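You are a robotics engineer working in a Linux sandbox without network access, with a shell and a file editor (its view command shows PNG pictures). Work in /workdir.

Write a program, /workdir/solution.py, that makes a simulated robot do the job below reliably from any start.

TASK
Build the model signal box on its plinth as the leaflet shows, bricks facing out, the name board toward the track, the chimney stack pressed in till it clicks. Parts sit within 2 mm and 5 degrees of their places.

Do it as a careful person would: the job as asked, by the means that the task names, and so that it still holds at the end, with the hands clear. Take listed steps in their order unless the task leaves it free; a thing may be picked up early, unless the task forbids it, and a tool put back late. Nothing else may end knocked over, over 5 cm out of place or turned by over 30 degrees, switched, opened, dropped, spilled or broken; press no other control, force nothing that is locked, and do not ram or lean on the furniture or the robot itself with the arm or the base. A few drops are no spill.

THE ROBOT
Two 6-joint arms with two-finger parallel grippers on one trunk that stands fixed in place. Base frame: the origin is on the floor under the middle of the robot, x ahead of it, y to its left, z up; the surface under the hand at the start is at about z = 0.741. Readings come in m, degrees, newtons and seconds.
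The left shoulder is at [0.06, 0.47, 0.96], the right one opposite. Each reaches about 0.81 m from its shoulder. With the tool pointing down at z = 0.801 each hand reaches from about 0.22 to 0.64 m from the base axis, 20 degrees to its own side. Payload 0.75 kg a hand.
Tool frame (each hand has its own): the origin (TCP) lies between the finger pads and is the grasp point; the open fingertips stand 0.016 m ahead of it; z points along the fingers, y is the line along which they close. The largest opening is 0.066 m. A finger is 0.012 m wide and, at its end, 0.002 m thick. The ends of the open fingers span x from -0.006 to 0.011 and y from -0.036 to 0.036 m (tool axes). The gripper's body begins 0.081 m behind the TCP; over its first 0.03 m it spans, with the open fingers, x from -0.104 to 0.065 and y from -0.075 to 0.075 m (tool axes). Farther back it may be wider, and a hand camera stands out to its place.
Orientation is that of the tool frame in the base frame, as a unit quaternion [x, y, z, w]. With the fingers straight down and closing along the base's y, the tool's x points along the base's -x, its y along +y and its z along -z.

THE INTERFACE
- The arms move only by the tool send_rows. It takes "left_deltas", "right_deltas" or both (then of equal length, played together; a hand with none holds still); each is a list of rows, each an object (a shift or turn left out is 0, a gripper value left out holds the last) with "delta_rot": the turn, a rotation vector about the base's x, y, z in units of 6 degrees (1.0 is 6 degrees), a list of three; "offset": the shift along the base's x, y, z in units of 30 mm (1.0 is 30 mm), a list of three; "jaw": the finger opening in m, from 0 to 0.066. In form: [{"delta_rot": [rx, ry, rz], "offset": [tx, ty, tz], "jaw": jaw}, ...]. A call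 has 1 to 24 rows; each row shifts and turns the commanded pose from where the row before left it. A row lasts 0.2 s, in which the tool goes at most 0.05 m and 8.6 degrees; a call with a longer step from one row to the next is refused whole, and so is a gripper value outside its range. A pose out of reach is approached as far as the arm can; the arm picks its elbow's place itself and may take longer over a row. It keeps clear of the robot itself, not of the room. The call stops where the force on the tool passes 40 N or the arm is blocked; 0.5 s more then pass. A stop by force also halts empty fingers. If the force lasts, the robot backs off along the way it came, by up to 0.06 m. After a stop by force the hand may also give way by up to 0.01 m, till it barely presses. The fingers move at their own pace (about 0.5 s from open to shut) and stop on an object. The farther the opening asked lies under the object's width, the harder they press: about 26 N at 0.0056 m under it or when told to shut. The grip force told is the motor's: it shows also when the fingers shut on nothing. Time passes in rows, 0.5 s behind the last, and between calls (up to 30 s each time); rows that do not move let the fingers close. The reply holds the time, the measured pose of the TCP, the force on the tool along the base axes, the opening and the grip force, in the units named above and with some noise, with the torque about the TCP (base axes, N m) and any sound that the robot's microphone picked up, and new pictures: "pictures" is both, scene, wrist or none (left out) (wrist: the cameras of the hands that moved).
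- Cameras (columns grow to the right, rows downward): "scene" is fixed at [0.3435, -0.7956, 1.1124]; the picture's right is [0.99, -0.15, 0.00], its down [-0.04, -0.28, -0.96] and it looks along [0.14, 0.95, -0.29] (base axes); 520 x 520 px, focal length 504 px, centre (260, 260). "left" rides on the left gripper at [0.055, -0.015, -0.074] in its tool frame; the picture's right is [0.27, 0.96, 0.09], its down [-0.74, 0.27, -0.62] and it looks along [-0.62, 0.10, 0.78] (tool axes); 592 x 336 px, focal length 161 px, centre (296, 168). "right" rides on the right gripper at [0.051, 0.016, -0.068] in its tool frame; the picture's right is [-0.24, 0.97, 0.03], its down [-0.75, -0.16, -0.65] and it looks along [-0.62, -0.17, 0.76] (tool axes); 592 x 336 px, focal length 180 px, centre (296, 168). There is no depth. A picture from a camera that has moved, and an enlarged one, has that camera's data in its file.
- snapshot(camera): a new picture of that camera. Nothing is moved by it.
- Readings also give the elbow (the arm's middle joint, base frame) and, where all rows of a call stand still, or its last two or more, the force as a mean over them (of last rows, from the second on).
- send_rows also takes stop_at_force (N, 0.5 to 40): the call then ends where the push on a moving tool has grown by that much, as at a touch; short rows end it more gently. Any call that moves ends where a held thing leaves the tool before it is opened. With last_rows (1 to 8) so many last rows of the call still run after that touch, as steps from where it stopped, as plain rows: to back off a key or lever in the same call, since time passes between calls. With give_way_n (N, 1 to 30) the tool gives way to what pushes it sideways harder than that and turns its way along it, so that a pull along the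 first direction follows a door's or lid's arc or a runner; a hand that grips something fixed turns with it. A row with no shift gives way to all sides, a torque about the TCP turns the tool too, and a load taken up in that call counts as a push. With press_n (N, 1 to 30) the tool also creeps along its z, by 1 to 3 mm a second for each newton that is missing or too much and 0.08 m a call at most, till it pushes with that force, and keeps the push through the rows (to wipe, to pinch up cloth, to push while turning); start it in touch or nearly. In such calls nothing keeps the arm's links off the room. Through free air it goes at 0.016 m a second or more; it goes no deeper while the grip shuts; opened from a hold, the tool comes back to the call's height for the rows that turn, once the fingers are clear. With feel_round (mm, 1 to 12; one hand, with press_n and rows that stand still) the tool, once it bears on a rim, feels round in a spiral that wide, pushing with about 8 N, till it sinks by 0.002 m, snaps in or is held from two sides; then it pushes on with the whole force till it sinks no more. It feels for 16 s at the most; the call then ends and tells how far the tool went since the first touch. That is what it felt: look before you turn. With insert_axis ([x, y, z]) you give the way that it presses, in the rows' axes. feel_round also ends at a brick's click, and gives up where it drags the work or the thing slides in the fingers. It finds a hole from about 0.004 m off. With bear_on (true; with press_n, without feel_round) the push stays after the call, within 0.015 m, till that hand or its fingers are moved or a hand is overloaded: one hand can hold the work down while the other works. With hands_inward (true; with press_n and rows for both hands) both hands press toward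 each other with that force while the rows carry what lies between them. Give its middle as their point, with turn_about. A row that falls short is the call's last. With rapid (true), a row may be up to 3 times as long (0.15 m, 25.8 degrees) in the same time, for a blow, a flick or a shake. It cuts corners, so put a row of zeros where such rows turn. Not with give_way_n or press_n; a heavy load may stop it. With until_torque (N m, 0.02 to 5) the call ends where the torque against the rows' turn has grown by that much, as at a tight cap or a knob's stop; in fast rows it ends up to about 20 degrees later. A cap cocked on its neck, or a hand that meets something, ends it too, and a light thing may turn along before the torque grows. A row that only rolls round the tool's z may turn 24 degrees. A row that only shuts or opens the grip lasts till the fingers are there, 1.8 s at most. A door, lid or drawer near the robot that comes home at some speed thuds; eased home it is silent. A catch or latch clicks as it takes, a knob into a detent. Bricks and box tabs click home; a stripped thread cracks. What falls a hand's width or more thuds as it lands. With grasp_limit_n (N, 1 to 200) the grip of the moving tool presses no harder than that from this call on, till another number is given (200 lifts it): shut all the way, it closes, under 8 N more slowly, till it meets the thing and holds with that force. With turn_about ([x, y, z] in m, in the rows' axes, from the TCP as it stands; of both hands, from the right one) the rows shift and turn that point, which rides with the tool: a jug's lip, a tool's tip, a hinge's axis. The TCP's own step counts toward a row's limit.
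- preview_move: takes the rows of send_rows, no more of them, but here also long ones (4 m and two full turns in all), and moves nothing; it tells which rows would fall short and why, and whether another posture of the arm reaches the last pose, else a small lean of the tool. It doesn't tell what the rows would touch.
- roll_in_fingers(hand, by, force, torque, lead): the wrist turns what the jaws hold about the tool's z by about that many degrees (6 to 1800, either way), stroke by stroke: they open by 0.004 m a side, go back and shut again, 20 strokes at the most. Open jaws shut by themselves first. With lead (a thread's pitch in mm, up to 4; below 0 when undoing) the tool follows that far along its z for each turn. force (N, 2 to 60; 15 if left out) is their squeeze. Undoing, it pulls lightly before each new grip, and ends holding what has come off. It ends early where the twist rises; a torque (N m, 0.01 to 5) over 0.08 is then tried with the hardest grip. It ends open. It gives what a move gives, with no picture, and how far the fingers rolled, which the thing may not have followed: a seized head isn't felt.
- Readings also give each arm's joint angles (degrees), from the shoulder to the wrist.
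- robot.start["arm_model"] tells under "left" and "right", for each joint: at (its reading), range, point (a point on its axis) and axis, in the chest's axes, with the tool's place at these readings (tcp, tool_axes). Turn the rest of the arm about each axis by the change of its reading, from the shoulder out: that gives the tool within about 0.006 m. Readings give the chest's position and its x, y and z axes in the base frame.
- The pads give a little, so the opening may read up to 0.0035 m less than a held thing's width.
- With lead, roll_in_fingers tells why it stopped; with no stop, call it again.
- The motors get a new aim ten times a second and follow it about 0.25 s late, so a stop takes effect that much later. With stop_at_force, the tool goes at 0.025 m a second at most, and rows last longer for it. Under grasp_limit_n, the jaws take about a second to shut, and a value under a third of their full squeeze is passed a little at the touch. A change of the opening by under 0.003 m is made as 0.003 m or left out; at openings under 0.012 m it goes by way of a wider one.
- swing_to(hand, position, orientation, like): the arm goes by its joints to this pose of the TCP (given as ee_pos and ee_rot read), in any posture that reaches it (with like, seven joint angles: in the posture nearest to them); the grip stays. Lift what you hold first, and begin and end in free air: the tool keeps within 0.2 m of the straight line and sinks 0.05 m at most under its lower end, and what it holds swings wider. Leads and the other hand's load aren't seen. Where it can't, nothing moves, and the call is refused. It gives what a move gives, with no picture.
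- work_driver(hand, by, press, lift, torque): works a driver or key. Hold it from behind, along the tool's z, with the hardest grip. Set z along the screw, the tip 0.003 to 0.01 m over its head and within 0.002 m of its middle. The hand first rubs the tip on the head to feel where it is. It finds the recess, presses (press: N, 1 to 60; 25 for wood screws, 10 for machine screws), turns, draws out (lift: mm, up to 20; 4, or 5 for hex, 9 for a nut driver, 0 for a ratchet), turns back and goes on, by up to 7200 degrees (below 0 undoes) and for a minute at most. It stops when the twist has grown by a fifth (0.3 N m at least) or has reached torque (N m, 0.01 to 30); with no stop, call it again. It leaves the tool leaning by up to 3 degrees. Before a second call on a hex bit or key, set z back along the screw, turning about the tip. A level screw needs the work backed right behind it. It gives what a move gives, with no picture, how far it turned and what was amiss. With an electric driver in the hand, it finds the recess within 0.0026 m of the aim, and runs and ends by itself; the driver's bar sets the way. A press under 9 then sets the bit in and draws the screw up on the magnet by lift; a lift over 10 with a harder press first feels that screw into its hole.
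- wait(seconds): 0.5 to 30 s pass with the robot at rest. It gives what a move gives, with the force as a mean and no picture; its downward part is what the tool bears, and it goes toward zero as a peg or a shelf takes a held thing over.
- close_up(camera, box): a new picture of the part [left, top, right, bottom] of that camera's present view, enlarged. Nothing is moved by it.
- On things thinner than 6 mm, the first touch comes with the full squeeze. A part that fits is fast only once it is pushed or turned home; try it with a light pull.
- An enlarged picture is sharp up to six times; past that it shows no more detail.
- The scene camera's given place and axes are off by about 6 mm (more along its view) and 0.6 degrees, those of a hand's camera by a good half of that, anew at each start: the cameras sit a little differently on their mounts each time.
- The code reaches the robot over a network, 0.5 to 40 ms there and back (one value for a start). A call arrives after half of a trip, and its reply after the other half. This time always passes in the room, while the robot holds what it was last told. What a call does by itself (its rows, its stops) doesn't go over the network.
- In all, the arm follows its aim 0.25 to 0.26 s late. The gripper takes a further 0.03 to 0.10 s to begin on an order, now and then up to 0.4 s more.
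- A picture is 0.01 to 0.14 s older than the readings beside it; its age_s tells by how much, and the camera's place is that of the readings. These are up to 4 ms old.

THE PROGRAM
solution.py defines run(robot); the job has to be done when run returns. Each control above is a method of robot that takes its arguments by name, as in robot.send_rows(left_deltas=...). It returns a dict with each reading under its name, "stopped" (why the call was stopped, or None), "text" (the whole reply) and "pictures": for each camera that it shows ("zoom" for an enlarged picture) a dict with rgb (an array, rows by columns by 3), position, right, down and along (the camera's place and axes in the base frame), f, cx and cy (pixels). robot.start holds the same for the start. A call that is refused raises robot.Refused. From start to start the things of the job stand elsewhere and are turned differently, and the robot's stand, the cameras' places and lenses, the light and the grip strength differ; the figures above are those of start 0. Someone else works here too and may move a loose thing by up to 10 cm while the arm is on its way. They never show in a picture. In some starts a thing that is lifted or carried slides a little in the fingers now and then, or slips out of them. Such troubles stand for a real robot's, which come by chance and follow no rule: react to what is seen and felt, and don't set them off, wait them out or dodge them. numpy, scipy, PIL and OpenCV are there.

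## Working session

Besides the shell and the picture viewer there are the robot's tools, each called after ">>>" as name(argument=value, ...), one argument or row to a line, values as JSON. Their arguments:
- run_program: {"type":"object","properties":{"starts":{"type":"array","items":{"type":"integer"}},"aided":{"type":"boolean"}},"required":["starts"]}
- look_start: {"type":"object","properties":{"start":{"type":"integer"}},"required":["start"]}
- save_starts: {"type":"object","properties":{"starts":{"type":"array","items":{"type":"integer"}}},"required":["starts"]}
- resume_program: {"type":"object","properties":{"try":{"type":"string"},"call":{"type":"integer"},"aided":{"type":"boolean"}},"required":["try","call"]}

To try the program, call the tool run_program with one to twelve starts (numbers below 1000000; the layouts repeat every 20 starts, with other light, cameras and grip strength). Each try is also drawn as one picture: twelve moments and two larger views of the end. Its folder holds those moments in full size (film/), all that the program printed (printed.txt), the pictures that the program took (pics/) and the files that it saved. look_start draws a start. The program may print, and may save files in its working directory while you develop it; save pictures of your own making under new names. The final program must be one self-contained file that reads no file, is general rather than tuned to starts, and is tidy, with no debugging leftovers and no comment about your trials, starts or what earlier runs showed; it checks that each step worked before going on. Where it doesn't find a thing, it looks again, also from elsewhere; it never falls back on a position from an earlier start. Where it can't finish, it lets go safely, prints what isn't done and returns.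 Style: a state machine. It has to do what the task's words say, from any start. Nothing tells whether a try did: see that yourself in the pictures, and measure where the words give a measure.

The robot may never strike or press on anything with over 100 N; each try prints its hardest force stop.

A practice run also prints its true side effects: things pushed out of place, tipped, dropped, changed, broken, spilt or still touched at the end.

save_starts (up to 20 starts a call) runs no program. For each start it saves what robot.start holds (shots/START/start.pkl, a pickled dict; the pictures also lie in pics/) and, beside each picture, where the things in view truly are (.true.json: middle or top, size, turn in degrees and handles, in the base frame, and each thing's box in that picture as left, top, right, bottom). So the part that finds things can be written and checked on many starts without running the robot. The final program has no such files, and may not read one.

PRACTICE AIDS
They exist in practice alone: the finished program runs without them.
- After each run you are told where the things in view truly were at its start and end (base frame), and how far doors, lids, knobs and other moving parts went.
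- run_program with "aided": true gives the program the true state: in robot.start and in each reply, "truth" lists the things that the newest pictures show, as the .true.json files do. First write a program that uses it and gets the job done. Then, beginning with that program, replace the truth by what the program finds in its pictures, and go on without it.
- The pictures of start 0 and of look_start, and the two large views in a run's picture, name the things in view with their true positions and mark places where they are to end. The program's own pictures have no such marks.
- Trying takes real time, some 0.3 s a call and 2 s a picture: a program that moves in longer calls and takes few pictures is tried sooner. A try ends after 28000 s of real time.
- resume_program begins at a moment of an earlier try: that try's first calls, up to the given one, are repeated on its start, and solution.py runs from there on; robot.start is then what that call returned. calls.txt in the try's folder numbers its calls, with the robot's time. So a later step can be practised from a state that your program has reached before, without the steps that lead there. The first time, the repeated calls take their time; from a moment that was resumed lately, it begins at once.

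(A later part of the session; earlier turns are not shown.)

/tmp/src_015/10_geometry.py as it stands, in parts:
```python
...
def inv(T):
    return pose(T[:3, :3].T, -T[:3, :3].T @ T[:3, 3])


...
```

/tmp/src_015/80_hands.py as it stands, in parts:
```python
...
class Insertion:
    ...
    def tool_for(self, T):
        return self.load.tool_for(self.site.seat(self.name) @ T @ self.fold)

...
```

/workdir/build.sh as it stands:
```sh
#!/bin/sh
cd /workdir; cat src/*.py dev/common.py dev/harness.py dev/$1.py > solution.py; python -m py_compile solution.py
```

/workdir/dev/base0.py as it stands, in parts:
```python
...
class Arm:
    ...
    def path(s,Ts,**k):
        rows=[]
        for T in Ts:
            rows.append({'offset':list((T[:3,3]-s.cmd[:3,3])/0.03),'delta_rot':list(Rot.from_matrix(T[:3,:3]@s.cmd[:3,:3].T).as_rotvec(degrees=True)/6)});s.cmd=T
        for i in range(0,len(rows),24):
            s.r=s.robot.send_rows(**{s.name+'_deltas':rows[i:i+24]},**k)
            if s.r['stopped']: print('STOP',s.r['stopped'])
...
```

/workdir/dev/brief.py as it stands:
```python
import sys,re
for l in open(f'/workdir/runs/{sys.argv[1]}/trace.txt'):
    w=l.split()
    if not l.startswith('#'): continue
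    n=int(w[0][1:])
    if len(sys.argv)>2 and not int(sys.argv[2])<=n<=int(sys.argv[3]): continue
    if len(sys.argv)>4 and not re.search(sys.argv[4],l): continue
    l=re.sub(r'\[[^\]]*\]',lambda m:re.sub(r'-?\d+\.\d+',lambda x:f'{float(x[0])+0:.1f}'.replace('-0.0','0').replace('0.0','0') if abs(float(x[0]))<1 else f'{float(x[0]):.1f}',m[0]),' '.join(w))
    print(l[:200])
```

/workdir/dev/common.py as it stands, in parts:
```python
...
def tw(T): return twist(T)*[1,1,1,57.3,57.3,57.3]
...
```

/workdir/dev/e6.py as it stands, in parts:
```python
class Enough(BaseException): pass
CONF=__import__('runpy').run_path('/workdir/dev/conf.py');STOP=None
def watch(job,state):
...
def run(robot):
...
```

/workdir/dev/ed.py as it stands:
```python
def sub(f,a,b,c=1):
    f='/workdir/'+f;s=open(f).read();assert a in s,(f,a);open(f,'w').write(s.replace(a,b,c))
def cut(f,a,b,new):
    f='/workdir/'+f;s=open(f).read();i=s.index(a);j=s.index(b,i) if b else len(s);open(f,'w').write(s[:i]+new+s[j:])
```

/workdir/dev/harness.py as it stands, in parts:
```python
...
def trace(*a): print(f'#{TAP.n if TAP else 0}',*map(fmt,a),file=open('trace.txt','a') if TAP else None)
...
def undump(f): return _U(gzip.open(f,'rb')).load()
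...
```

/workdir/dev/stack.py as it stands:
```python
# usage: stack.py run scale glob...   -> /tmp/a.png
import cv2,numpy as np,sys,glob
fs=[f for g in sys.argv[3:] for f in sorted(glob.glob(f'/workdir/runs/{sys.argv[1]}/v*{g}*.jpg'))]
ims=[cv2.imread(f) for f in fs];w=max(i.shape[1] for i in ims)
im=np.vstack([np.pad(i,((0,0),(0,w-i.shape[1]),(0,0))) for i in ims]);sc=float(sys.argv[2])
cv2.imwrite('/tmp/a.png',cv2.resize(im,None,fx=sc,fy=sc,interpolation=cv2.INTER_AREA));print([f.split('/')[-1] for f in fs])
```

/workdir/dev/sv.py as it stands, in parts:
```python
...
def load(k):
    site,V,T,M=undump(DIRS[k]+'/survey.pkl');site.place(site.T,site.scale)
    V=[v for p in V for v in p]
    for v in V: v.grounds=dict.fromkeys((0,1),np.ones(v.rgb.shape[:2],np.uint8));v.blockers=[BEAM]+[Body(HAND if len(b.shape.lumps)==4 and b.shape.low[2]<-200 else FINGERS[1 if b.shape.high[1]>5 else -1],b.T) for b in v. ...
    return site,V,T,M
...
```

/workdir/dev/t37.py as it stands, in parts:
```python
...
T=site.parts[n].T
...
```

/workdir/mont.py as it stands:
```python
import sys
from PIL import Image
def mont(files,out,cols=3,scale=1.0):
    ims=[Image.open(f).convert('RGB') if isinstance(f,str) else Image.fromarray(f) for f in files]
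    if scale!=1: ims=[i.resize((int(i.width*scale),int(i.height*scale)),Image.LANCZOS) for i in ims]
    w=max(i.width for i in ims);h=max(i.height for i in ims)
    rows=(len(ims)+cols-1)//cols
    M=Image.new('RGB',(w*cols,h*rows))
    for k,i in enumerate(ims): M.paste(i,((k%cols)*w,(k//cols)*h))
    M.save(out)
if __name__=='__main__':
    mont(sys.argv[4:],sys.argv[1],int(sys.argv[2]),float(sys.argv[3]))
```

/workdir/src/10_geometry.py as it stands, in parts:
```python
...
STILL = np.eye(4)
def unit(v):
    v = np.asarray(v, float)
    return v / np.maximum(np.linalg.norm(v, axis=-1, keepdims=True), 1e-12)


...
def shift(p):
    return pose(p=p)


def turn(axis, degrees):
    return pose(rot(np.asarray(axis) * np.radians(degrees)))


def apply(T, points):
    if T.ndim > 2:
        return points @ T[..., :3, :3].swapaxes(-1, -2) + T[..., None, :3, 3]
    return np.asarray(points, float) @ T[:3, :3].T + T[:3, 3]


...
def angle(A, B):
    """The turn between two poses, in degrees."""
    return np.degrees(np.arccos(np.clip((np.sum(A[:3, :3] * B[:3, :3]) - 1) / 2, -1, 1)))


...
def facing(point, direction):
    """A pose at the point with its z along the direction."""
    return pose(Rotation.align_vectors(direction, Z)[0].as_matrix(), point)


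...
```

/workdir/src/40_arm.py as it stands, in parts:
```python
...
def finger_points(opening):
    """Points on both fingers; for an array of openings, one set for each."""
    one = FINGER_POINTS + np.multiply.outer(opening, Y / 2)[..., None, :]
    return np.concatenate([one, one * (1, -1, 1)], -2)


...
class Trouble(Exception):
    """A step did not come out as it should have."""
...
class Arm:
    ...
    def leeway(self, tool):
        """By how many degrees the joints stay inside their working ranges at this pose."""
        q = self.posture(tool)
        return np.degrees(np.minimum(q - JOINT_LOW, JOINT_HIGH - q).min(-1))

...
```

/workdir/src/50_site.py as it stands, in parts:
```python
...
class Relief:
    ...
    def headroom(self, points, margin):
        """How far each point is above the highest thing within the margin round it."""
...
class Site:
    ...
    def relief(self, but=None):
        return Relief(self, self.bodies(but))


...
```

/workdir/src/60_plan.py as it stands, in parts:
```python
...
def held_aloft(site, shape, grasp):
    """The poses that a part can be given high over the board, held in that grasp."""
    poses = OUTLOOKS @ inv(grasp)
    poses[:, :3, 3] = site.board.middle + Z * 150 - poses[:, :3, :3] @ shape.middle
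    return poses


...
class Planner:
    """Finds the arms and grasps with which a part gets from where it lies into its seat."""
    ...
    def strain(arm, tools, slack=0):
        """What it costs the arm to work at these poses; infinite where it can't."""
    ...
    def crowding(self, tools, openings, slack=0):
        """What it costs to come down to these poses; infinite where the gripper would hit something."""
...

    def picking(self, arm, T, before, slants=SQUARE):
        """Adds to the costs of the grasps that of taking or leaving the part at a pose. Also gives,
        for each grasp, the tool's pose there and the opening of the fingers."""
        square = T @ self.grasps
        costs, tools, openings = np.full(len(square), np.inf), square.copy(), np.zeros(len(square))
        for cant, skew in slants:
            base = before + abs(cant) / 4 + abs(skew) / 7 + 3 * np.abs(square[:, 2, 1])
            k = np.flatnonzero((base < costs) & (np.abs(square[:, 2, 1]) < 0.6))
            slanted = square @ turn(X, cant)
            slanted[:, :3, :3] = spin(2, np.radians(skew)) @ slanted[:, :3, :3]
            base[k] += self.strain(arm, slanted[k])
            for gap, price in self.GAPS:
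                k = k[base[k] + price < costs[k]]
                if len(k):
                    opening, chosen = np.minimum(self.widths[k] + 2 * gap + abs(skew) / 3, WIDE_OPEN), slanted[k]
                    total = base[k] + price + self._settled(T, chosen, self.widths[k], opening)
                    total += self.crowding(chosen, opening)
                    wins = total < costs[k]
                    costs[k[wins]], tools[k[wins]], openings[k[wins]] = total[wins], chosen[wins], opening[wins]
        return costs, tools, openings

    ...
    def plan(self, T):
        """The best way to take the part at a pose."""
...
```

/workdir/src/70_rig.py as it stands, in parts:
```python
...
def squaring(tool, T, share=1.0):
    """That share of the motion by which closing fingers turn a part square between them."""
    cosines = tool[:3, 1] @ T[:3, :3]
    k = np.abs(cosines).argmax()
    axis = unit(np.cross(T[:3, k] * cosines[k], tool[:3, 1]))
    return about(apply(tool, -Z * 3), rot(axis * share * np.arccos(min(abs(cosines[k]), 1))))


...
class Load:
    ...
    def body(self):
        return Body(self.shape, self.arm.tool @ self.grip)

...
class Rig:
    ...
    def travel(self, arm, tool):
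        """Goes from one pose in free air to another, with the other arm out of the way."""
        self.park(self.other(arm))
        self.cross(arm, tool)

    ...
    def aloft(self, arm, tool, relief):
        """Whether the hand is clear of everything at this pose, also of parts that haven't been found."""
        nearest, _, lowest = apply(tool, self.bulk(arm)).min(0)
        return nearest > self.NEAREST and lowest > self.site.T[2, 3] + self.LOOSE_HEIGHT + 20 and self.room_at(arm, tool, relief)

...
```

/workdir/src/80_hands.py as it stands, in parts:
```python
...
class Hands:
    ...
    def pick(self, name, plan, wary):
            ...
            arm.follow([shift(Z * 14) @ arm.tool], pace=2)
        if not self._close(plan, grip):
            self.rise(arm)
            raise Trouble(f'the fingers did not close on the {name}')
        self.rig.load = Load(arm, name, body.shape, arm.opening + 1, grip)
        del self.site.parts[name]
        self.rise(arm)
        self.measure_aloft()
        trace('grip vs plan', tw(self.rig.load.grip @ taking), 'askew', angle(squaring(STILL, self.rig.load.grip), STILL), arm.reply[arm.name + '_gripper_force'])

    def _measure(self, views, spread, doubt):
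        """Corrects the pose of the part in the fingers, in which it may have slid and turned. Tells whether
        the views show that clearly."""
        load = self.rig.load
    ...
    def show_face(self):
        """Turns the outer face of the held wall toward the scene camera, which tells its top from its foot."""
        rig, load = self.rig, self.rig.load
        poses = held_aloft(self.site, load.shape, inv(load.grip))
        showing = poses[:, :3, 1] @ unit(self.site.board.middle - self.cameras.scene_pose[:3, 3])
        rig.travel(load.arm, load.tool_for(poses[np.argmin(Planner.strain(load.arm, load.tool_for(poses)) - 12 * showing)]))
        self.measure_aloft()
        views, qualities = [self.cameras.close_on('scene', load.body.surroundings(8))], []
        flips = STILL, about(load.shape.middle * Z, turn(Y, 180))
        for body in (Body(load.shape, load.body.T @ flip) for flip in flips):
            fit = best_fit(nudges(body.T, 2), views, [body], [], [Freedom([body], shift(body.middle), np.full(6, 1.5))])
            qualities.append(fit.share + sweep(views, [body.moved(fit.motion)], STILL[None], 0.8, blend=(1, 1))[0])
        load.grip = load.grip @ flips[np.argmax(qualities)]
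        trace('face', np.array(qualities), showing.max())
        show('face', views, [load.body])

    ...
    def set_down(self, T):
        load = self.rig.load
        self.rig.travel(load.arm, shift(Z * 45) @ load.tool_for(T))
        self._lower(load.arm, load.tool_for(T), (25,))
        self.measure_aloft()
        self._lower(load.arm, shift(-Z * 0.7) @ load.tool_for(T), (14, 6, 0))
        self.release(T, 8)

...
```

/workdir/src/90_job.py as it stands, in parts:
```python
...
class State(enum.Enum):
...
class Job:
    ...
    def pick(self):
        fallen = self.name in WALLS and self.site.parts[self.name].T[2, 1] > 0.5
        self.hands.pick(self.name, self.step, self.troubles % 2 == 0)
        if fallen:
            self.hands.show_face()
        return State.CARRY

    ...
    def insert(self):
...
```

```bash
cd /workdir && cat dev/harness.py | head -90; grep -h -E "light|grip vs plan" runs/026_start*/trace.txt | awk '{ if ($2=="light") printf "%s %s %s -> ", $1,$3,$4; else print $NF}' | tr '\n' ';' | cut -c1-3500
```

```text
# ---- dev harness
import sys, os, traceback
class Tap:
    def __init__(s,robot,n0=0):
        s.robot=robot;s.start=robot.start;s.Refused=robot.Refused;s.n=n0;s.truth={};s.log=[]
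        s.note(robot.start);put(dict(robot.start))
    def note(s,r):
        for t in r.get('truth') or []: s.truth[t['name']]=t
    def __getattr__(s,k):
        f=getattr(s.robot,k)
        def g(**a):
            r=f(**a);s.n+=1;s.note(r);s.last=r
            put((s.n,k,a,{**r,'pictures':{c:{**p,'rgb':cv2.imencode('.png',np.asarray(p['rgb']))[1]} for c,p in (r.get('pictures') or {}).items()}}))
            extra={x:y for x,y in r.items() if x not in KNOWN and not x.startswith(('left','right')) and 'times; it' not in x}
            if extra or r.get('stopped'): trace('REPLY',r.get('stopped'),extra)
            return r
        return g
KNOWN={'stops so far','stopped','text','clock','chest position','chest axes','pictures','arm_model','truth'}
TAP=None
def fmt(x):
    if isinstance(x,(float,np.floating)): return f'{x:.2f}'
    if isinstance(x,np.ndarray) and x.ndim==1: return '['+' '.join(f'{v:.2f}' for v in x)+']'
    return str(x)
def trace(*a): print(f'#{TAP.n if TAP else 0}',*map(fmt,a),file=open('trace.txt','a') if TAP else None)
class _P(pickle.Pickler):
    def persistent_id(s,o):
        if isinstance(o,Tap): return 'TAP'
        if isinstance(o,type) and o.__module__==__name__ and globals().get(o.__name__) is o: return o.__name__
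    def reducer_override(s,o):
        if isinstance(o,View):
            o=copy.copy(o);o._cache={};return o.__reduce_ex__(4)
        if isinstance(o,(Relief,Planner)): return type(None),()
        return NotImplemented
class _U(pickle.Unpickler):
    def persistent_load(s,k): return globals()[k]
import gzip
def dump(o,f):
    with gzip.open(f,'wb',1) as h: _P(h).dump(o)
def undump(f): return _U(gzip.open(f,'rb')).load()
def keep(tag,*o): dump(o,f'k{TAP.n:04d}_{tag}.pkl')
def show(tag,views,bodies,others=()):
    ims=[draw(v,bodies,1,others) for v in views];h=max(i.shape[0] for i in ims)
    cv2.imwrite(f'v{TAP.n:04d}_{tag}.jpg',np.hstack([np.pad(i,((0,h-i.shape[0]),(0,0),(0,0))) for i in ims])[...,::-1])
def truth_of(name): return TAP.truth[TN.get(name,name)]

class Replay:
    Refused=ValueError
    def __init__(s,d,n=0):
        s.start,log=read_log(d);s.log=[l for l in log if l[0]>n]
    def __getattr__(s,k):
        def g(**a):
            while True:
                if k!='close_up' and s.log[0][1]=='close_up': return s.prev
                n,kk,_,r=s.log.pop(0)
                if kk==k: break
            if k!='close_up': s.prev=r
            TAP.n=n-1
            return {**r,'pictures':{c:{**p,'rgb':cv2.imdecode(p['rgb'],1)} for c,p in r['pictures'].items()}}
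        return g
def save_log(): pass
def put(o):
    if not os.getcwd().endswith('/dev'):
        with open('log.pkl','ab') as h: pickle.dump(o,h)
def read_log(d):
    h=open(f'/workdir/runs/{d}/log.pkl','rb');s=pickle.load(h);L=[]
    if isinstance(s,tuple): return s
    while h.peek(1): L.append(pickle.load(h))
    return s,L
#234 3.10 5.60 -> 32.90;#284 3.10 5.80 -> 33.20;#371 2.70 14.70 -> 14.20;#461 2.70 13.20 -> 13.60;#551 4.70 5.80 -> 33.10;#614 4.70 5.60 -> 33.10;#736 45.20 5.30 -> 30.80;#782 45.20 4.10 -> 30.70;#853 14.80 3.50 -> 30.00;#935 10.50 13.20 -> 29.30;#983 26.90 3.20 -> 32.10;#1020 18.70 4.80 -> 28.40;#1090 11.70 3.10 -> 28.50;#1159 11.30 3.20 -> 29.30;#1207 45.60 4.40 -> 30.80;#1245 10.50 13.20 -> 29.20;#1313 43.70 4.20 -> 30.50;#1351 43.70 4.20 -> 30.60;#1423 53.00 3.60 -> 31.10;#1464 53.00 3.80 -> 30.20;#1526 12.90 3.40 -> 33.20;#236 6.20 4.10 -> 27.00;#292 46.40 2.50 -> 25.50;#429 3.00 10.30 -> 10.10;#483 63.20 3.10 -> #567 46.40 3.40 -> #630 20.00 5.00 -> #670 52.90 4.40 -> 26.40;#780 29.70 5.30 -> 25.80;#925 4.90 4.40 -> 26.80;#1006 46.70 3.20 -> 24.20;#1074 15.40 3.80 -> 27.10;#1120 15.40 4.30 -> 27.30;#1202 11.30 5.80 -> 26.70;#1254 22.10 3.50 -> 24.70;#1553 22.10 3.60 -> 25.30;#1961 22.10 3.20 -> 27.10;#237 3.00 5.00 -> 32.60;#323 3.40 3.40 -> 32.80;#374 44.90 11.70 -> 30.20;#485 3.00 4.90 -> 32.80;#541 44.40 3.80 -> 30.60;#600 28.30 5.60 -> 31.80;#711 4.00 32.90 -> 33.10;#812 46.50 3.90 -> 32.80;#864 44.90 3.20 -> 31.60;#907 44.70 4.50 -> 31.00;#975 14.70 3.60 -> 28.90;#1154 18.40 4.20 -> 33.40;#1199 18.60 2.00 -> 28.40;#1266 11.20 3.90 -> 33.00;#1347 10.90 3.40 -> 30.50;#1415 1.90 18.90 -> 19.10;#1509 52.40 3.20 -> 30.60;#1554 52.40 3.60 -> 30.90;#1614 12.70 3.80 -> 33.00;#1652 12.70 3.80 -> 32.60;#241 3.20 4.80 -> 28.70;#345 2.70 12.90 ->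 13.10;#395 0.00 1.30 -> #436 47.40 2.70 -> 28.90;#574 3.20 4.80 -> 28.70;#663 29.60 2.20 -> 27.90;#719 29.40 4.80 -> 27.70;#758 29.50 3.40 -> 26.30;#862 46.40 3.50 -> 26.30;#914 46.40 3.10 -> 26.70;#956 46.40 3.60 -> 27.80;#1030 15.30 2.90 -> 29.20;#1077 15.30 3.70 -> 28.90;#1160 11.00 11.60 -> 25.30;#1226 11.30 10.20 -> 25.90;#1263 11.90 3.40 -> 26.10;#1337 10.90 11.80 -> 25.70;#1412 44.50 3.20 -> 26.80;#1459 44.50 3.40 -> 26.10;#1495 44.50 3.00 -> 27.50;#1628 54.20 4.80 -> 27.50;#1670 54.30 3.60 -> 27.20;#1731 13.30 4.10 -> 28.70;
```

```bash
cd /workdir && cat dev/pic.py; grep -n -E "stock|slide 9" runs/026_start77/trace.txt | head -40 | cut -c1-70 | tr '\n' ';'; sed -n 208,230p runs/026_start77/calls.txt | cut -c1-100
```

```text
# usage: pic.py run cols scale call...
import sys,glob
sys.path.insert(0,'/workdir')
from mont import mont
d='/workdir/runs/'+sys.argv[1]
m=dict(zip([l.split()[0] for l in open(d+'/calls.txt') if 'close_up' in l][::-1],sorted(glob.glob(d+'/pics/*zoom.png'),key=lambda f:-int(f.split('/')[-1].split('_')[0]))))
mont([m[k] for k in sys.argv[4:]],'/tmp/a.png',int(sys.argv[2]),float(sys.argv[3]))
53:#210   slide 9 0.66 [-2.50 0.56 0.12];55:#212   stock roof 0.71 -1;56:#213   stock floor 0.64 -1;57:#214   stock cabin 0.46 -1;58:#215   stock stairs 0.57 -1;59:#216   stock lever frame 0.68 -1;60:#217   stock stove 0.43 -1;61:#218   stock two-window wall 0.45 -1;62:#219   stock flue wall 0.52 -1;63:#220   stock desk 0.50 -1;64:#221   stock door wall 0.38 -1;65:#222   stock chimney 0.50 -1;66:#223   stock one-window wall 0.36 -1;82:#248   slide 9 0.69 [0.10 0.31 0.04];142:#309   slide 9 0.61 [-0.21 -0.12 -0.04];144:#311   stock roof 0.72 0.71;145:#312   stock floor 0.19 0.64;146:#313   stock cabin 0.49 0.46;147:#314   stock stairs 0.59 0.57;148:#315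   stock lever frame 0.67 0.68;149:#316   stock stove 0.41 0.43;150:#317   stock two-window wall 0.48 0.45;151:#318   stock desk 0.48 0.50;152:#319   stock door wall -0.24 0.38;153:#320   stock chimney 0.48 0.50;154:#321   stock one-window wall 0.36 0.36;175:#360   slide 9 0.67 [0.03 -0.18 0.04];177:#362   stock roof 0.71 0.72;178:#363   stock cabin 0.47 0.49;179:#364   stock stairs 0.56 0.59;180:#365   stock lever frame 0.67 0.67;181:#366   stock stove 0.41 0.41;182:#367   stock desk 0.49 0.48;183:#368   stock chimney 0.46 0.48;184:#369   stock one-window wall 0.34 0.36;185:#370   stock floor 0.68 -1;186:#371   stock door wall 0.54 -1;203:#404   slide 9 0.67 [0.02 -0.16 -0.01];205:#406   stock roof 0.73 0.71;206:#407   stock cabin 0.45 0.47;208 528.1 s send_rows
209 529.2 s send_rows
210 529.2 s close_up
211 530.1 s close_up
212 530.2 s close_up
213 530.2 s close_up
214 530.3 s close_up
215 530.4 s close_up
216 530.4 s close_up
217 530.5 s close_up
218 530.5 s close_up
219 530.6 s close_up
220 530.6 s close_up
221 530.7 s close_up
222 530.7 s close_up
223 530.8 s close_up
224 530.9 s close_up
225 536.8 s send_rows
226 538.9 s send_rows
227 538.9 s close_up
228 544.8 s send_rows
229 547.1 s send_rows
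230 547.1 s close_up
```

```bash
cd /workdir && cat > dev/lp.py <<'EOF'
# usage: lp.py run cols scale call...  raw logged pictures -> /tmp/a.png
import sys,pickle,cv2,numpy as np
h=open(f'/workdir/runs/{sys.argv[1]}/log.pkl','rb');pickle.load(h);want=[int(x) for x in sys.argv[4:]];ims={}
while h.peek(1):
    n,k,a,r=pickle.load(h)
    if n in want and r['pictures']:
        im=cv2.imdecode(list(r['pictures'].values())[0]['rgb'],1)[...,::-1].copy();cv2.putText(im,str(n),(5,22),0,0.8,(0,255,255),2);ims[n]=im
    if n>max(want): break
ims=[ims[n] for n in want if n in ims];c=int(sys.argv[2]);sc=float(sys.argv[3])
rows=[]
for i in range(0,len(ims),c):
    r=ims[i:i+c];H=max(x.shape[0] for x in r);rows.append(np.hstack([np.pad(x,((0,H-x.shape[0]),(0,0),(0,0))) for x in r]))
W=max(r.shape[1] for r in rows)
im=np.vstack([np.pad(r,((0,0),(0,W-r.shape[1]),(0,0))) for r in rows])
cv2.imwrite('/tmp/a.png',cv2.resize(im,None,fx=sc,fy=sc,interpolation=cv2.INTER_AREA))
EOF
python dev/lp.py 026_start77 3 0.9 210 248 309
```

```text
(no output)
```

View /tmp/a.png

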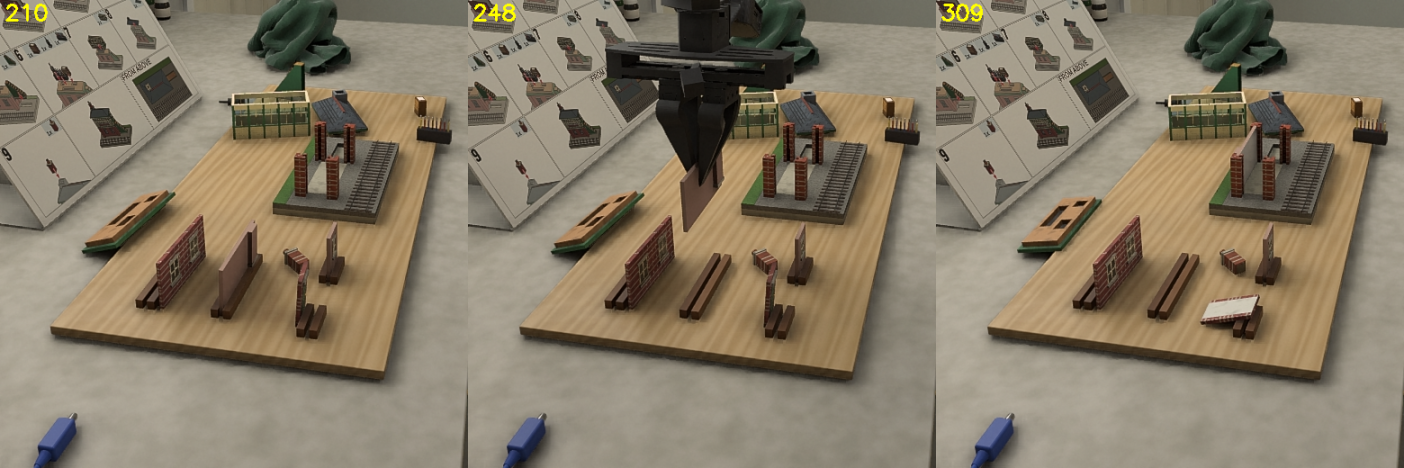

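```bash
cd /workdir; python dev/brief.py 026_start77 260 310 "go|SEEN|slid |attempt|SEATED|REPLY" | cut -c1-170
```

```text
#260 go [50.6 -8.6 2.1 0.4] togo [1.1 0.8] depths [-2.2 -2.7 -5.3 -5.8] err [0.2 0.6 -2.3] Fz 0.20
#261 go [50.6 -9.0 2.1 0.5] togo [1.6 1.5] depths [-2.2 -2.7 -5.3 -5.8] err [-0.3 -0.1 -0.3] Fz -3.90
#262 go [48.3 -9.2 2.0 0.7] togo [1.4 2.2] depths [0.1 -0.4 -2.9 -3.5] err [-0.1 -1.0 1.1] Fz 3.10
#263 go [48.1 -9.1 2.1 0.3] togo [1.9 1.7] depths [0.4 -0.1 -2.9 -3.4] err [-0.6 -0.3 1.7] Fz 4.80
#264 go [47.8 -9.2 2.1 0.5] togo [2.2 1.7] depths [0.7 0.2 -2.6 -3.1] err [-0.9 -0.4 2.2] Fz 3.50
#265 go [47.4 -9.1 2.3 0.4] togo [1.2 0.5] depths [1.3 0.8 -2.2 -2.7] err [-1.6 -0.8 1.4] Fz -3.80
#266 go [46.7 -9.4 2.1 0.7] togo [0 0.9] depths [1.8 1.3 -1.4 -2.0] err [-1.2 -2.1 1.4] Fz -4.50
#267 go [46.5 -9.4 2.5 0.2] togo [1.2 -0.2] depths [2.3 1.7 -1.4 -2.0] err [-2.7 -1.2 1.7] Fz -4.40
#268 go [46.5 -9.2 2.0 0.2] togo [-1.8 -1.3] depths [1.9 1.4 -1.2 -1.7] err [-0.5 0.1 2.2] Fz -6.10
#271 slid 0.86 [0.1 0 0] 0.90 [-0.1 0.1 0] 0.81 [0 0 0] 0.94 [0.1 -0.1 0] plays
#271 SEEN [46.7 -9.2 1.4 -0.5] togo [-0.6 -0.1] depths [1.2 0.7 -0.8 -1.4] Fz -6.10
#272 go [46.6 -9.1 2.1 0.3] togo [0.7 0] depths [1.9 1.4 -1.2 -1.8] err [-1.1 -0.2 1.2] Fz -3.10
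#273 go [46.9 -9.1 2.2 0.5] togo [0.1 -0.3] depths [1.7 1.2 -1.7 -2.2] err [-1.1 -0.3 2.2] Fz -3.30
#274 go [44.9 -9.4 2.1 0.3] togo [-0.6 0.2] depths [3.6 3.1 0.4 -0.1] err [-0.7 -0.8 0] Fz 2.80
#275 go [43.4 -9.5 2.2 0.2] togo [-0.6 0.2] depths [5.2 4.7 1.9 1.3] err [-0.9 -1.2 0.4] Fz 2.10
#278 slid 0.86 [0 0 0] 0.89 [0.1 0 0] 0.81 [0 0 0] 0.91 [0 0.1 0] plays
#278 SEEN [43.4 -9.5 2.1 0] togo [-0.4 0.6] depths [5.0 4.5 1.9 1.3] Fz 2.10
#280 go [40.1 -0.2 0.2 -0.3] togo [0.3 0.2] depths [6.7 6.6 6.4 6.4] err [-0.3 0 0.7] Fz -0.50
#283 slid 0.86 [0 0 0] 0.89 [0.1 -0.1 -0.2] 0.81 [0 0 0] 0.91 [0 0.1 0] plays
#283 SEEN [40.1 0 0.7 -0.1] togo [0.6 -0.1] depths [7.0 7.0 6.0 6.0] Fz -0.50
#284 go [34.5 -0.1 0.1 -0.1] togo [1.3 1.0] depths [12.2 12.2 12.1 12.1] err [-1.3 -0.9 1.4] Fz 0.80
#285 go [30.0 -0.2 0.5 -0.2] togo [1.7 0.8] depths [17.0 16.9 16.2 16.2] err [-1.7 -0.7 2.5] Fz 3.90
#286 go [24.8 -0.3 0.2 -0.2] togo [1.1 1.3] depths [22.0 22.0 21.7 21.7] err [-1.1 -1.2 1.7] Fz 4.30
#287 go [17.6 -0.1 0.1 -0.1] togo [0.6 0.7] depths [29.2 29.2 29.0 29.0] err [-0.6 -0.6 -0.2] Fz 1.70
#288 go [11.6 -0.5 0.4 0] togo [1.3 0.9] depths [35.3 35.3 34.8 34.7] err [-1.3 -0.9 1.1] Fz 4.00
#289 go [8.5 -0.6 0.8 -0.2] togo [2.4 2.0] depths [38.8 38.7 37.6 37.6] err [-2.4 -1.8 3.8] Fz 3.90
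#292 slid 0.86 [-0.1 0 0] 0.92 [0 0.1 0.6] 0.81 [0.1 0 -0.1] 0.91 [0 0.1 0] plays
#292 SEEN [8.8 -0.7 0.4 -0.1] togo [0.5 0.6] depths [38.1 38.1 37.6 37.5] Fz 3.90
#293 go [3.2 -0.3 0.2 -0.2] togo [0 0.3] depths [43.6 43.6 43.3 43.3] err [0 -0.2 1.4] Fz 1.40
#294 go [2.5 -0.4 0.4 0.1] togo [0.8 0.5] depths [44.5 44.4 43.8 43.8] err [-0.8 -0.6 3.0] Fz 3.40
#297 slid 0.88 [-0.2 0 0] 0.92 [-0.1 -0.1 0] 0.83 [0 0 -0.1] 0.94 [0 0.1 0] plays
#297 SEEN [2.4 -0.6 0.4 0.2] togo [-0.2 0.2] depths [44.5 44.5 43.9 43.9] Fz 3.40
#304 slid 0.86 [-0.1 0.1 0] 0.89 [0.1 -0.1 -0.3] 0.81 [0.1 0.1 0] 0.92 [0 -0.1 0.1] plays
#304 SEATED flue wall 0.81 0.49 [0.2 0.3 0.1 0.5 -0.1 0.4]
```

```bash
cd /workdir && python dev/brief.py 026_start51 1180 2100 "seek|inspect|=====|TROUBLE|closed|carry|askew|face|meeting|SEATED|attempt|REPLY" | cut -c1-170 | head -70
```

```text
#1190 inspect desk desk 1.70 [1.5 1.2 -0.2 0.1 -1.0 179.1]
#1190 ===== desk right 1.78 lean 0.12 cant 0.12 [0 0 14.6]
#1203 closed 10.80 11.70
#1207 grip vs plan [-0.2 0.2 -0.6 0.6 -1.3 0.1] askew 0.58 26.70
#1209 TROUBLE TEST DROP
#1235 seek desk desk 1.16 1.55 [237.2 155.0 0.1]
#1242 inspect desk desk 1.38 [-1.3 -0.7 -0.1 0 4.7 3.6]
#1242 ===== desk right 3.73 lean 9.81 cant 5.06 [0 0.8 10.6]
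#1255 closed 21.30 19.50
#1259 grip vs plan [2.1 -1.3 0.8 1.2 0.2 8.3] askew 0.42 24.70
#1261 carry Way 0.11
#1264 -- attempt 0 (1, 1) 0.00 4
#1297 -- attempt 1 (1, 1) 0.00 4
#1330 -- attempt 2 (-1, 1) 0.00 4
#1346 -- attempt 3 (-1, 1) 0.00 4
#1362 -- attempt 4 (-1, -1) 0.00 4
#1379 -- attempt 5 (-1, -1) 0.00 4
#1395 TROUBLE the desk does not go in
#1402 carry Way 0.12
#1407 -- attempt 0 (1, 1) 0.00 4
#1437 -- attempt 1 (1, 1) 0.00 4
#1454 -- attempt 2 (-1, 1) 0.00 4
#1470 -- attempt 3 (-1, 1) 0.00 4
#1482 -- attempt 4 (-1, -1) 0.00 4
#1499 -- attempt 5 (-1, -1) 0.00 4
#1515 TROUBLE the desk does not go in
#1522 carry Stopover 3.38
#1542 inspect desk desk 1.39 [0.6 -0.8 0.3 0.7 -0.1 0.3]
#1542 ===== desk right 0.21 lean 0.71 cant -0.14 [0 0 10.6]
#1554 closed 21.30 19.50
#1558 grip vs plan [-0.6 -1.4 -0.7 0 0.1 0] askew 0.05 25.30
#1560 carry Way 0.11
#1564 -- attempt 0 (1, -1) 0.00 4
#1597 -- attempt 1 (1, -1) 0.00 4
#1630 -- attempt 2 (-1, -1) 0.00 4
#1653 -- attempt 3 (-1, -1) 0.00 4
#1679 -- attempt 4 (-1, 1) 0.00 4
#1712 -- attempt 5 (-1, 1) 0.00 4
#1743 TROUBLE the desk does not go in
#1750 carry Way 0.12
#1755 -- attempt 0 (1, -1) 0.00 4
#1774 -- attempt 1 (1, -1) 0.00 4
#1807 -- attempt 2 (-1, -1) 0.00 4
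#1840 -- attempt 3 (-1, -1) 0.00 4
#1858 -- attempt 4 (-1, 1) 0.00 4
#1891 -- attempt 5 (-1, 1) 0.00 4
#1922 TROUBLE the desk does not go in
#1929 carry Stopover 3.31
#1950 inspect desk desk 1.34 [0.3 0.2 0.6 1.0 -0.2 0.4]
#1950 ===== desk right 0.22 lean 1.03 cant -0.18 [0 0 10.6]
#1962 closed 21.30 19.50
#1966 grip vs plan [0.1 -1.2 -0.5 -0.2 0.8 0.2] askew 0.30 27.10
#1968 carry Way 0.11
#1972 -- attempt 0 (1, -1) 0.00 4
#1984 -- attempt 1 (1, -1) 0.00 4
#2017 -- attempt 2 (-1, -1) 0.00 4
#2048 -- attempt 3 (-1, -1) 0.00 4
#2079 -- attempt 4 (-1, 1) 0.00 4
```

```bash
cd /workdir && python dev/stack.py 026_start51 0.7 1190 1542 1558
```

```text
['v1190_examine.jpg', 'v1542_examine.jpg', 'v1558_held.jpg']
```

View /tmp/a.png

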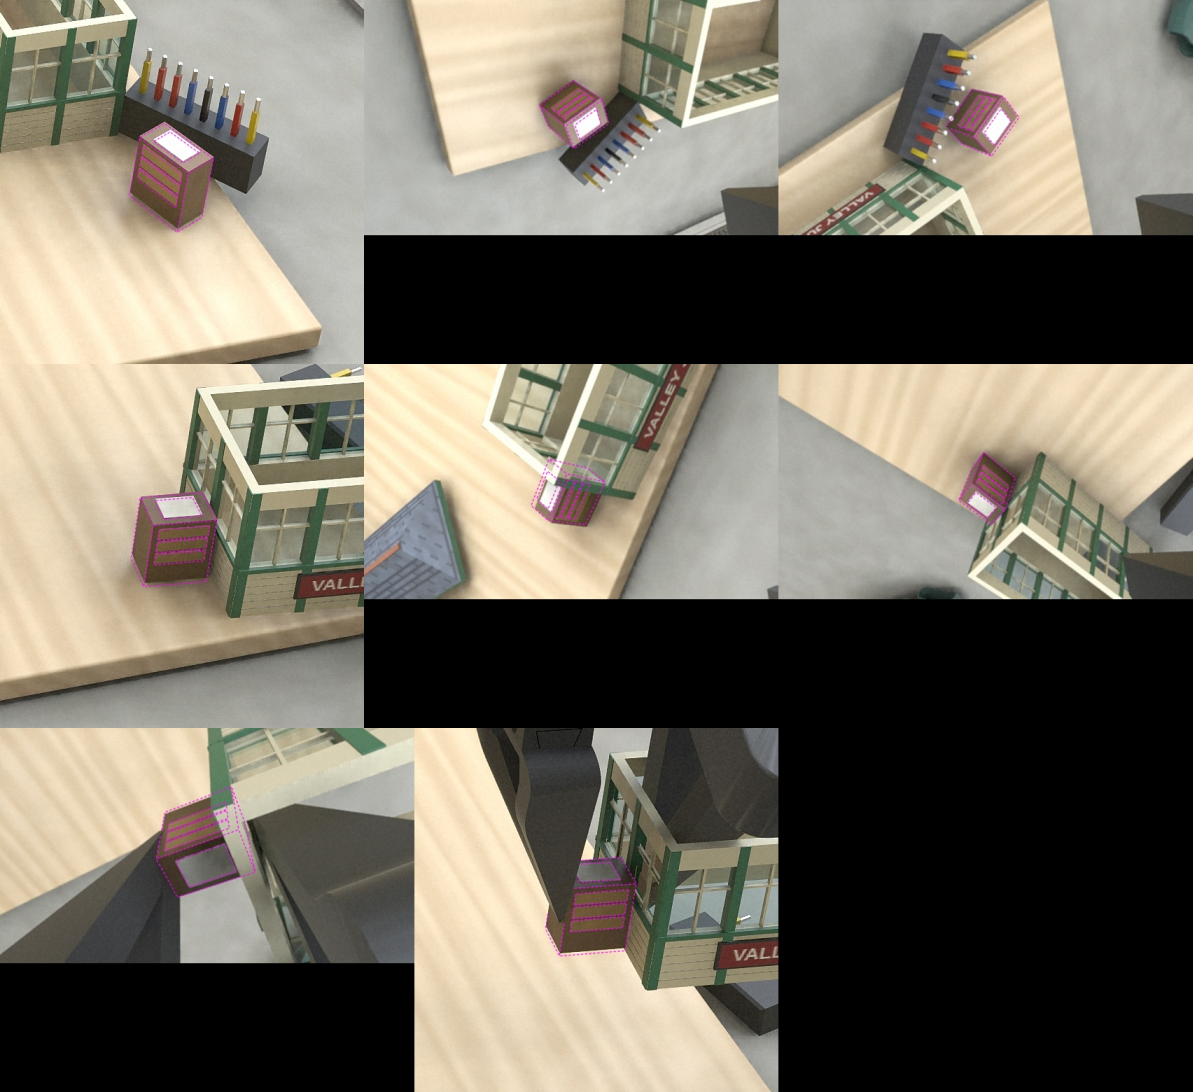

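```bash
cd /workdir; python - <<'EOF'
import glob,re,collections
D=collections.defaultdict(list)
for f in sorted(glob.glob('/workdir/runs/02[3-6]_start*/trace.txt')):
    name=None;pend=None
    for l in open(f):
        w=l.split()
        if len(w)>2 and w[1]=='STATE': name=' '.join(w[3:w.index('t')])
        if len(w)>2 and w[1]=='closed': pend=[name,round(float(w[3])),round(float(w[2])-float(w[3]),1),None];D[name].append(pend)
        if 'askew' in l and pend: pend[3]=round(float(w[w.index('askew')+1]))
for n,v in D.items(): print(n,' '.join(f'{p[1]}:{p[2]}'+(f'/{p[3]}' if p[3] is None or p[3]>2 else '') for p in sorted(v,key=lambda p:p[2])))
EOF
```

```text
flue wall 3:-1.2 46:-1.1 3:-1.1/None 3:-1.1 3:-1.0 3:-1.0 3:-0.9 3:-0.9 3:-0.9 3:-0.9 3:-0.9/None 3:-0.9 3:-0.8 3:-0.8 3:-0.8 3:-0.8 3:-0.8 3:-0.7 3:-0.7 47:-0.6 3:-0.1 3:2.1
two-window wall 47:-46.5/None 47:-46.5/None 46:-46.3/None 46:-1.8/13 3:-1.2 3:-1.1 3:-1.0 3:-1.0 3:-1.0 3:-1.0/None 46:-1.0/None 3:-0.9 3:-0.9 3:-0.9 47:-0.9/None 3:-0.9/None 3:-0.9/None 3:-0.8 3:-0.7 3:-0.7 47:-0.6/4 3:-0.6 3:-0.5 45:-0.5/3 3:-0.3
one-window wall 29:-1.3/None 29:-1.3 3:-1.2 3:-1.1 3:-1.0 3:-1.0 3:-1.0 45:-1.0 3:-1.0/None 3:-0.9 3:-0.9 3:-0.9 30:-0.9 3:-0.9/None 3:-0.9 3:-0.8 3:-0.7 3:-0.7 3:-0.7 3:-0.5
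door wall 30:-29.8/None 30:-29.8/None 30:-29.8/None 30:-1.2 30:-1.2 46:-1.2 30:-1.2 30:-1.1 30:-1.0 30:-1.0 29:-0.9/None 3:0.5 3:0.5/3 3:0.7 3:0.7/3 3:0.7 3:0.7 3:0.7/None 3:0.8 3:0.8 3:0.8 3:0.8/None 3:0.9 3:1.0 3:1.1 3:1.1
floor 46:-4.8/6 47:-4.5/8 45:-1.1 45:-1.1 47:-1.1 46:-1.1 46:-1.1 48:-1.1/5 47:-1.1 47:-1.1 45:-1.1 45:-1.1 47:-1.1 47:-1.0/3 45:-1.0 45:-1.0 47:-1.0 47:-1.0 47:-0.9/8 47:-0.9 45:-0.9 47:-0.9 45:-0.6/4 45:-0.5/3
stairs 15:-1.2 16:-1.2 15:-1.2 15:-1.2 15:-1.1 16:-1.1 15:-1.1 16:-1.1 16:-1.1 15:-1.0 16:-1.0 15:-1.0 16:-1.0 16:-1.0 16:-1.0 16:-0.9 16:-0.9 16:-0.9 16:-0.9
desk 11:-1.3/4 19:-1.3 19:-1.3 11:-1.2 19:-1.2 12:-1.2 12:-1.1 12:-1.1 19:-1.1 19:-1.1 12:-1.1/3 20:-1.0 20:-1.0 11:-1.0/6 12:-0.9 12:-0.9 19:-0.2/5 20:1.8 20:1.8 20:1.8
stove 12:-1.6 12:-1.6 12:-1.4 12:-1.4 12:-1.4 12:-1.4 12:-1.3 12:-1.3 12:-1.3 12:-1.3 12:-1.3 12:-1.3 12:-1.2 12:-1.1
lever frame 11:-1.3 11:-1.3 12:-1.2 12:-1.2 44:-1.2 12:-1.2 45:-1.2 11:-1.2 11:-1.1 12:-1.1 12:-1.1 11:-1.1 12:-1.1 12:-0.9 44:0.9/14
cabin 43:-1.2 45:-1.2 44:-1.2 45:-1.2 3:-1.2 44:-1.1 43:-1.1/None 44:-1.1 44:-1.0 3:-1.0 45:-1.0 45:-1.0 45:-1.0 46:-0.9 3:-0.9 45:-0.7 44:-0.7
roof 53:-1.1 55:-1.0 54:-1.0 53:-1.0 54:-1.0 55:-1.0 53:-0.9 56:-0.9 53:-0.9 54:-0.9 54:-0.9 53:-0.8 53:-0.8 53:-0.8 55:-0.7
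chimney 12:-11.8/None 12:0.6 12:0.6 11:0.6 11:0.6 11:0.7 12:0.8 11:0.8 12:0.8/3 11:0.8 12:0.8 11:0.9 12:0.9 12:1.0/3 12:1.2/18
```

```bash
cd /workdir && cat > /tmp/e.py <<'EOF'
import sys; sys.path.insert(0,'/workdir/dev')
from ed import *
sub('src/80_hands.py','''        poses = held_aloft(self.site, load.shape, inv(load.grip))
        showing = poses[:, :3, 1] @ unit(self.site.board.middle - self.cameras.scene_pose[:3, 3])
        rig.travel(load.arm, load.tool_for(poses[np.argmin(Planner.strain(load.arm, load.tool_for(poses)) - 12 * showing)]))
''','''        spot, relief = self.site.board.middle + Z * 220, self.site.relief()
        frontal, flat = facing(spot, spot - self.cameras.scene_pose[:3, 3]), turn(X, 90) @ shift(-load.shape.middle)
        tilts = sorted(itertools.product(range(-60, 61, 15), repeat=2), key=np.linalg.norm)
        tools = (load.tool_for(frontal @ turn(X, a) @ turn(Y, b) @ turn(Z, roll) @ flat)
                 for a, b in tilts for roll in range(0, 360, 20))
        rig.travel(load.arm, next((tool for tool in tools if load.arm.leeway(tool) > 8 and rig.aloft(load.arm, tool, relief)),
                                  load.arm.tool))
''')
sub('src/80_hands.py',"trace('face', np.array(qualities), showing.max())","trace('face', np.array(qualities), load.body.T[:3, 1] @ frontal[:3, 2], np.degrees(load.arm.q))")
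sub('src/80_hands.py','''        trace('grip vs plan', tw(self.rig.load.grip @ taking), 'askew', angle(squaring(STILL, self.rig.load.grip), STILL), arm.reply[arm.name + '_gripper_force'])
''','''        trace('grip vs plan', tw(self.rig.load.grip @ taking), 'askew', angle(squaring(STILL, self.rig.load.grip), STILL), arm.reply[arm.name + '_gripper_force'])
        if arm.opening > np.ptp(apply(self.rig.load.grip, body.shape.corners)[:, 1]) + 0.7:
            self.set_down(body.T)
            raise Trouble(f'the fingers caught something else with the {name}')
''')
sub('src/60_plan.py','''                    total += self.crowding(chosen, opening)
''','''                    total += self.crowding(chosen, opening) + 6 * self._catching(chosen, self.widths[k], opening)
''')
sub('src/60_plan.py','''    def picking(self, arm, T, before, slants=SQUARE):''','''    def _catching(self, tools, widths, openings):
        """Whether the closing fingers would meet something else before the part."""
        fingers = np.concatenate([finger_points(widths + 1), finger_points((widths + openings) / 2)], 1)
        return self.relief.headroom(apply(tools, fingers), 0).min(1) < -4

    def picking(self, arm, T, before, slants=SQUARE):''')
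EOF
python /tmp/e.py; grep -n "def facing" -A8 src/10_geometry.py; cat dev/t37.py dev/lib.py dev/conf.py dev/e6.py; ls runs/026_start77/k04*
```

```text
66:def facing(point, direction):
67-    """A pose at the point with its z along the direction."""
68-    return pose(Rotation.align_vectors(direction, Z)[0].as_matrix(), point)
69-
70-
71-def between(A, B, steps):
72-    """Evenly spaced poses that lead from one pose to another."""
73-    swing = rotvec(B[:3, :3] @ A[:3, :3].T)
74-    return [pose(rot(swing * t) @ A[:3, :3], A[:3, 3] + t * (B[:3, 3] - A[:3, 3]))
from lib import *
import lib
job,_=undump(sys.argv[1]);site=job.site;n=sys.argv[2]
T=site.parts[n].T
for m,b in site.parts.items(): print(m,m in site.built,apply(inv(site.T),b.middle).round(),b.T[2,:3].round(2))
P=Planner(site,job.rig.arms.values(),n)
print({a.name:c.min() for a,c in P.seatings.items()},len(P.free_poses))
print({a.name:c.min() for a,c in P.prospects[0].items()},P.prospects[1].min())
import glob,sys,pickle,time,json,os
sys.path.insert(0,'/workdir')
from mont import mont
for f in sorted(glob.glob('/workdir/src/*.py')): exec(compile(open(f).read(),f,'exec'))
exec(open('/workdir/dev/common.py').read())
exec(compile(open('/workdir/dev/harness.py').read(),'harness','exec'))
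RESUME=('024_start40/k0227',None,('INSERT','flue wall'))

class Enough(BaseException): pass
CONF=__import__('runpy').run_path('/workdir/dev/conf.py');STOP=None
def watch(job,state):
    global JOB
    JOB=job;trace('STATE',state.name,job.name,'t',round(time.time()-T0),'cpu',round(time.process_time()-C0),'MB',__import__('resource').getrusage(0).ru_maxrss>>10)
    if state.name in('INSPECT','CARRY','RECOVER','PRESS'): keep(state.name,job,TAP.truth)
    if (state.name,job.name)==STOP or os.path.exists('/workdir/dev/STOP'): raise Enough
    if 'meddle' in globals(): meddle(job,state)
def run(robot):
    global TAP,T0,C0,STOP
    T0,C0=time.time(),time.process_time();TAP=Tap(robot)
    try:
        if robot.start['clock']>5:
            f,state,STOP=CONF['RESUME'];f=__import__('glob').glob('/workdir/runs/'+f+'*')[0]
            job,TAP.truth=undump(f);TAP.n=int(os.path.basename(f)[1:5]);job.planner=Planner(job.site,job.rig.arms.values(),job.name);job.run(State[state or f.split('/')[-1][6:-4]])
        else: Job(TAP).run()
    except Enough: pass
    except Exception: trace('CRASH',traceback.format_exc());raise
runs/026_start77/k0416_INSPECT.pkl
runs/026_start77/k0446_CARRY.pkl
runs/026_start77/k0469_CARRY.pkl
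runs/026_start77/k0491_CARRY.pkl
```

```bash
cd /workdir && export OMP_NUM_THREADS=1 && cat > /tmp/e.py <<'EOF'
import sys; sys.path.insert(0,'/workdir/dev')
from ed import *
sub('dev/e6.py',"job.name);job.run(State[state or f.split('/')[-1][6:-4]])","job.name)\n            if state and '(' in state: exec(state,globals(),{'job':job})\n            else: job.run(State[state or f.split('/')[-1][6:-4]])")
EOF
python /tmp/e.py; cd dev; cat > t41.py <<'EOF'
from lib import *
job,_=undump(sys.argv[1]);site=job.site;n=job.name
T=site.parts[n].T
P=Planner(site,job.rig.arms.values(),n);t=time.time()
s=P.plan(T);print(n,s.cost,s.width,s.opening,np.degrees(np.arccos(-s.pick[2,2])),time.time()-t)
EOF
python t41.py ../runs/026_start51/k153*_INSPECT.pkl; cat t32.py; cd ..; echo "RESUME=('026_start77/k0446','job.hands.show_face();job.run(State.CARRY)',('INSERT','two-window wall'))" > dev/conf.py; ./build.sh e6
```

```text
desk 0.20567255934744072 11.700556175466026 35.700556175466026 0.030269169386930046 0.27979397773742676
from t11 import *
# flat walls / odd rests: planner coverage
k=int(sys.argv[1]);rng=np.random.default_rng(k)
for n in PARTS:
    if len(sys.argv)>2 and not any(n.startswith(q) for q in sys.argv[2:]): continue
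    job=loadjob(k);upto(job,n);site=job.site;P=Planner(site,job.rig.arms.values(),n);out=[]
    for i,r in enumerate(resting_turns(n)):
        F=[T for T in P.free_poses if abs(T[2,:3]@r[2,:3]-1)<1e-3][:3];t0=time.time()
        out.append(f'{r[2,:3].round(1)+0}: '+' '.join((lambda p:f'{p.cost:.0f}' if p else '**')(P.plan(T)) for T in F)+f' ({time.time()-t0:.0f}s)')
    print(n,len(P.grasps),*out,flush=True)
```

```bash
cd /workdir/dev && export OMP_NUM_THREADS=1 && python t41.py ../runs/026_start51/k1235_INSPECT.pkl
```

```text
desk 5.124288256560549 11.700556175466026 19.700556175466026 22.905705079430042 0.33245015144348145
```

>>> resume_program(
  try="026_start77",
  call=446,
)

```text
start 77: the program ran to its end; ended at 1075 s after 52 calls; force stops 0; side effects: sb front is still touched; picture: runs/027_start77/film.png
truly, at the start (base frame, m): two-window wall middle [0.507, 0.234, 0.766], turned -93.0 degrees; flue wall middle [0.454, 0.234, 0.766], turned -90.0 degrees; door wall middle [0.389, 0.264, 0.766], turned -86.0 degrees; one-window wall middle [0.378, 0.195, 0.766], turned -90.0 degrees; socketed floor middle [0.603, 0.149, 0.748], turned 80.0 degrees; lever frame middle [0.313, -0.132, 0.76], turned -8.0 degrees; model stove middle [0.627, -0.229, 0.739], turned -85.0 degrees; model desk middle [0.341, -0.223, 0.755], turned 113.0 degrees; glazed cabin middle [0.532, -0.121, 0.768], turned 19.0 degrees; slate roof middle [0.451, -0.175, 0.759], turned 116.0 degrees; green stair unit middle [0.542, -0.252, 0.772], turned -9.0 degrees; brick chimney stack middle [0.416, 0.188, 0.75], turned 138.0 degrees; signal box plinth middle [0.409, 0.005, 0.773], turned -90.0 degrees; signal box kit board middle [0.451, 0.005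, 0.742], turned -90.0 degrees; blue plug middle [0.522, 0.422, 0.739], turned 90.0 degrees; green t-shirt middle [0.592, -0.504, 0.764], its own corners (two of the hem, then the upper outer ends) [[0.671, -0.5, 0.734], [0.599, -0.508, 0.734], [0.543, -0.406, 0.734], [0.646, -0.581, 0.734]], the middle of its top edge [0.508, -0.482, 0.738], 20% lying open
truly, at the end (base frame, m): two-window wall middle [0.453, 0.008, 0.886], turned -137.0 degrees; flue wall middle [0.442, 0.027, 0.78], turned 90.0 degrees; door wall middle [0.397, 0.265, 0.75], turned -90.0 degrees; one-window wall middle [0.378, 0.195, 0.766], turned -90.0 degrees; socketed floor middle [0.611, 0.146, 0.743], turned 92.0 degrees; lever frame middle [0.313, -0.132, 0.76], turned -8.0 degrees; model stove middle [0.627, -0.229, 0.739], turned -85.0 degrees; model desk middle [0.341, -0.223, 0.755], turned 113.0 degrees; glazed cabin middle [0.532, -0.121, 0.768], turned 19.0 degrees; slate roof middle [0.451, -0.175, 0.759], turned 116.0 degrees; green stair unit middle [0.542, -0.252, 0.772], turned -9.0 degrees; brick chimney stack middle [0.416, 0.188, 0.75], turned 138.0 degrees; signal box plinth middle [0.41, 0.005, 0.773], turned -90.0 degrees; signal box kit board middle [0.451, 0.005, 0.742], turned -90.0 degrees; signal box leaflet middle [0.782, -0.048, 0.863], turned -92.0 degrees; blue plug middle [0.522, 0.422, 0.739], turned 90.0 degrees
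```

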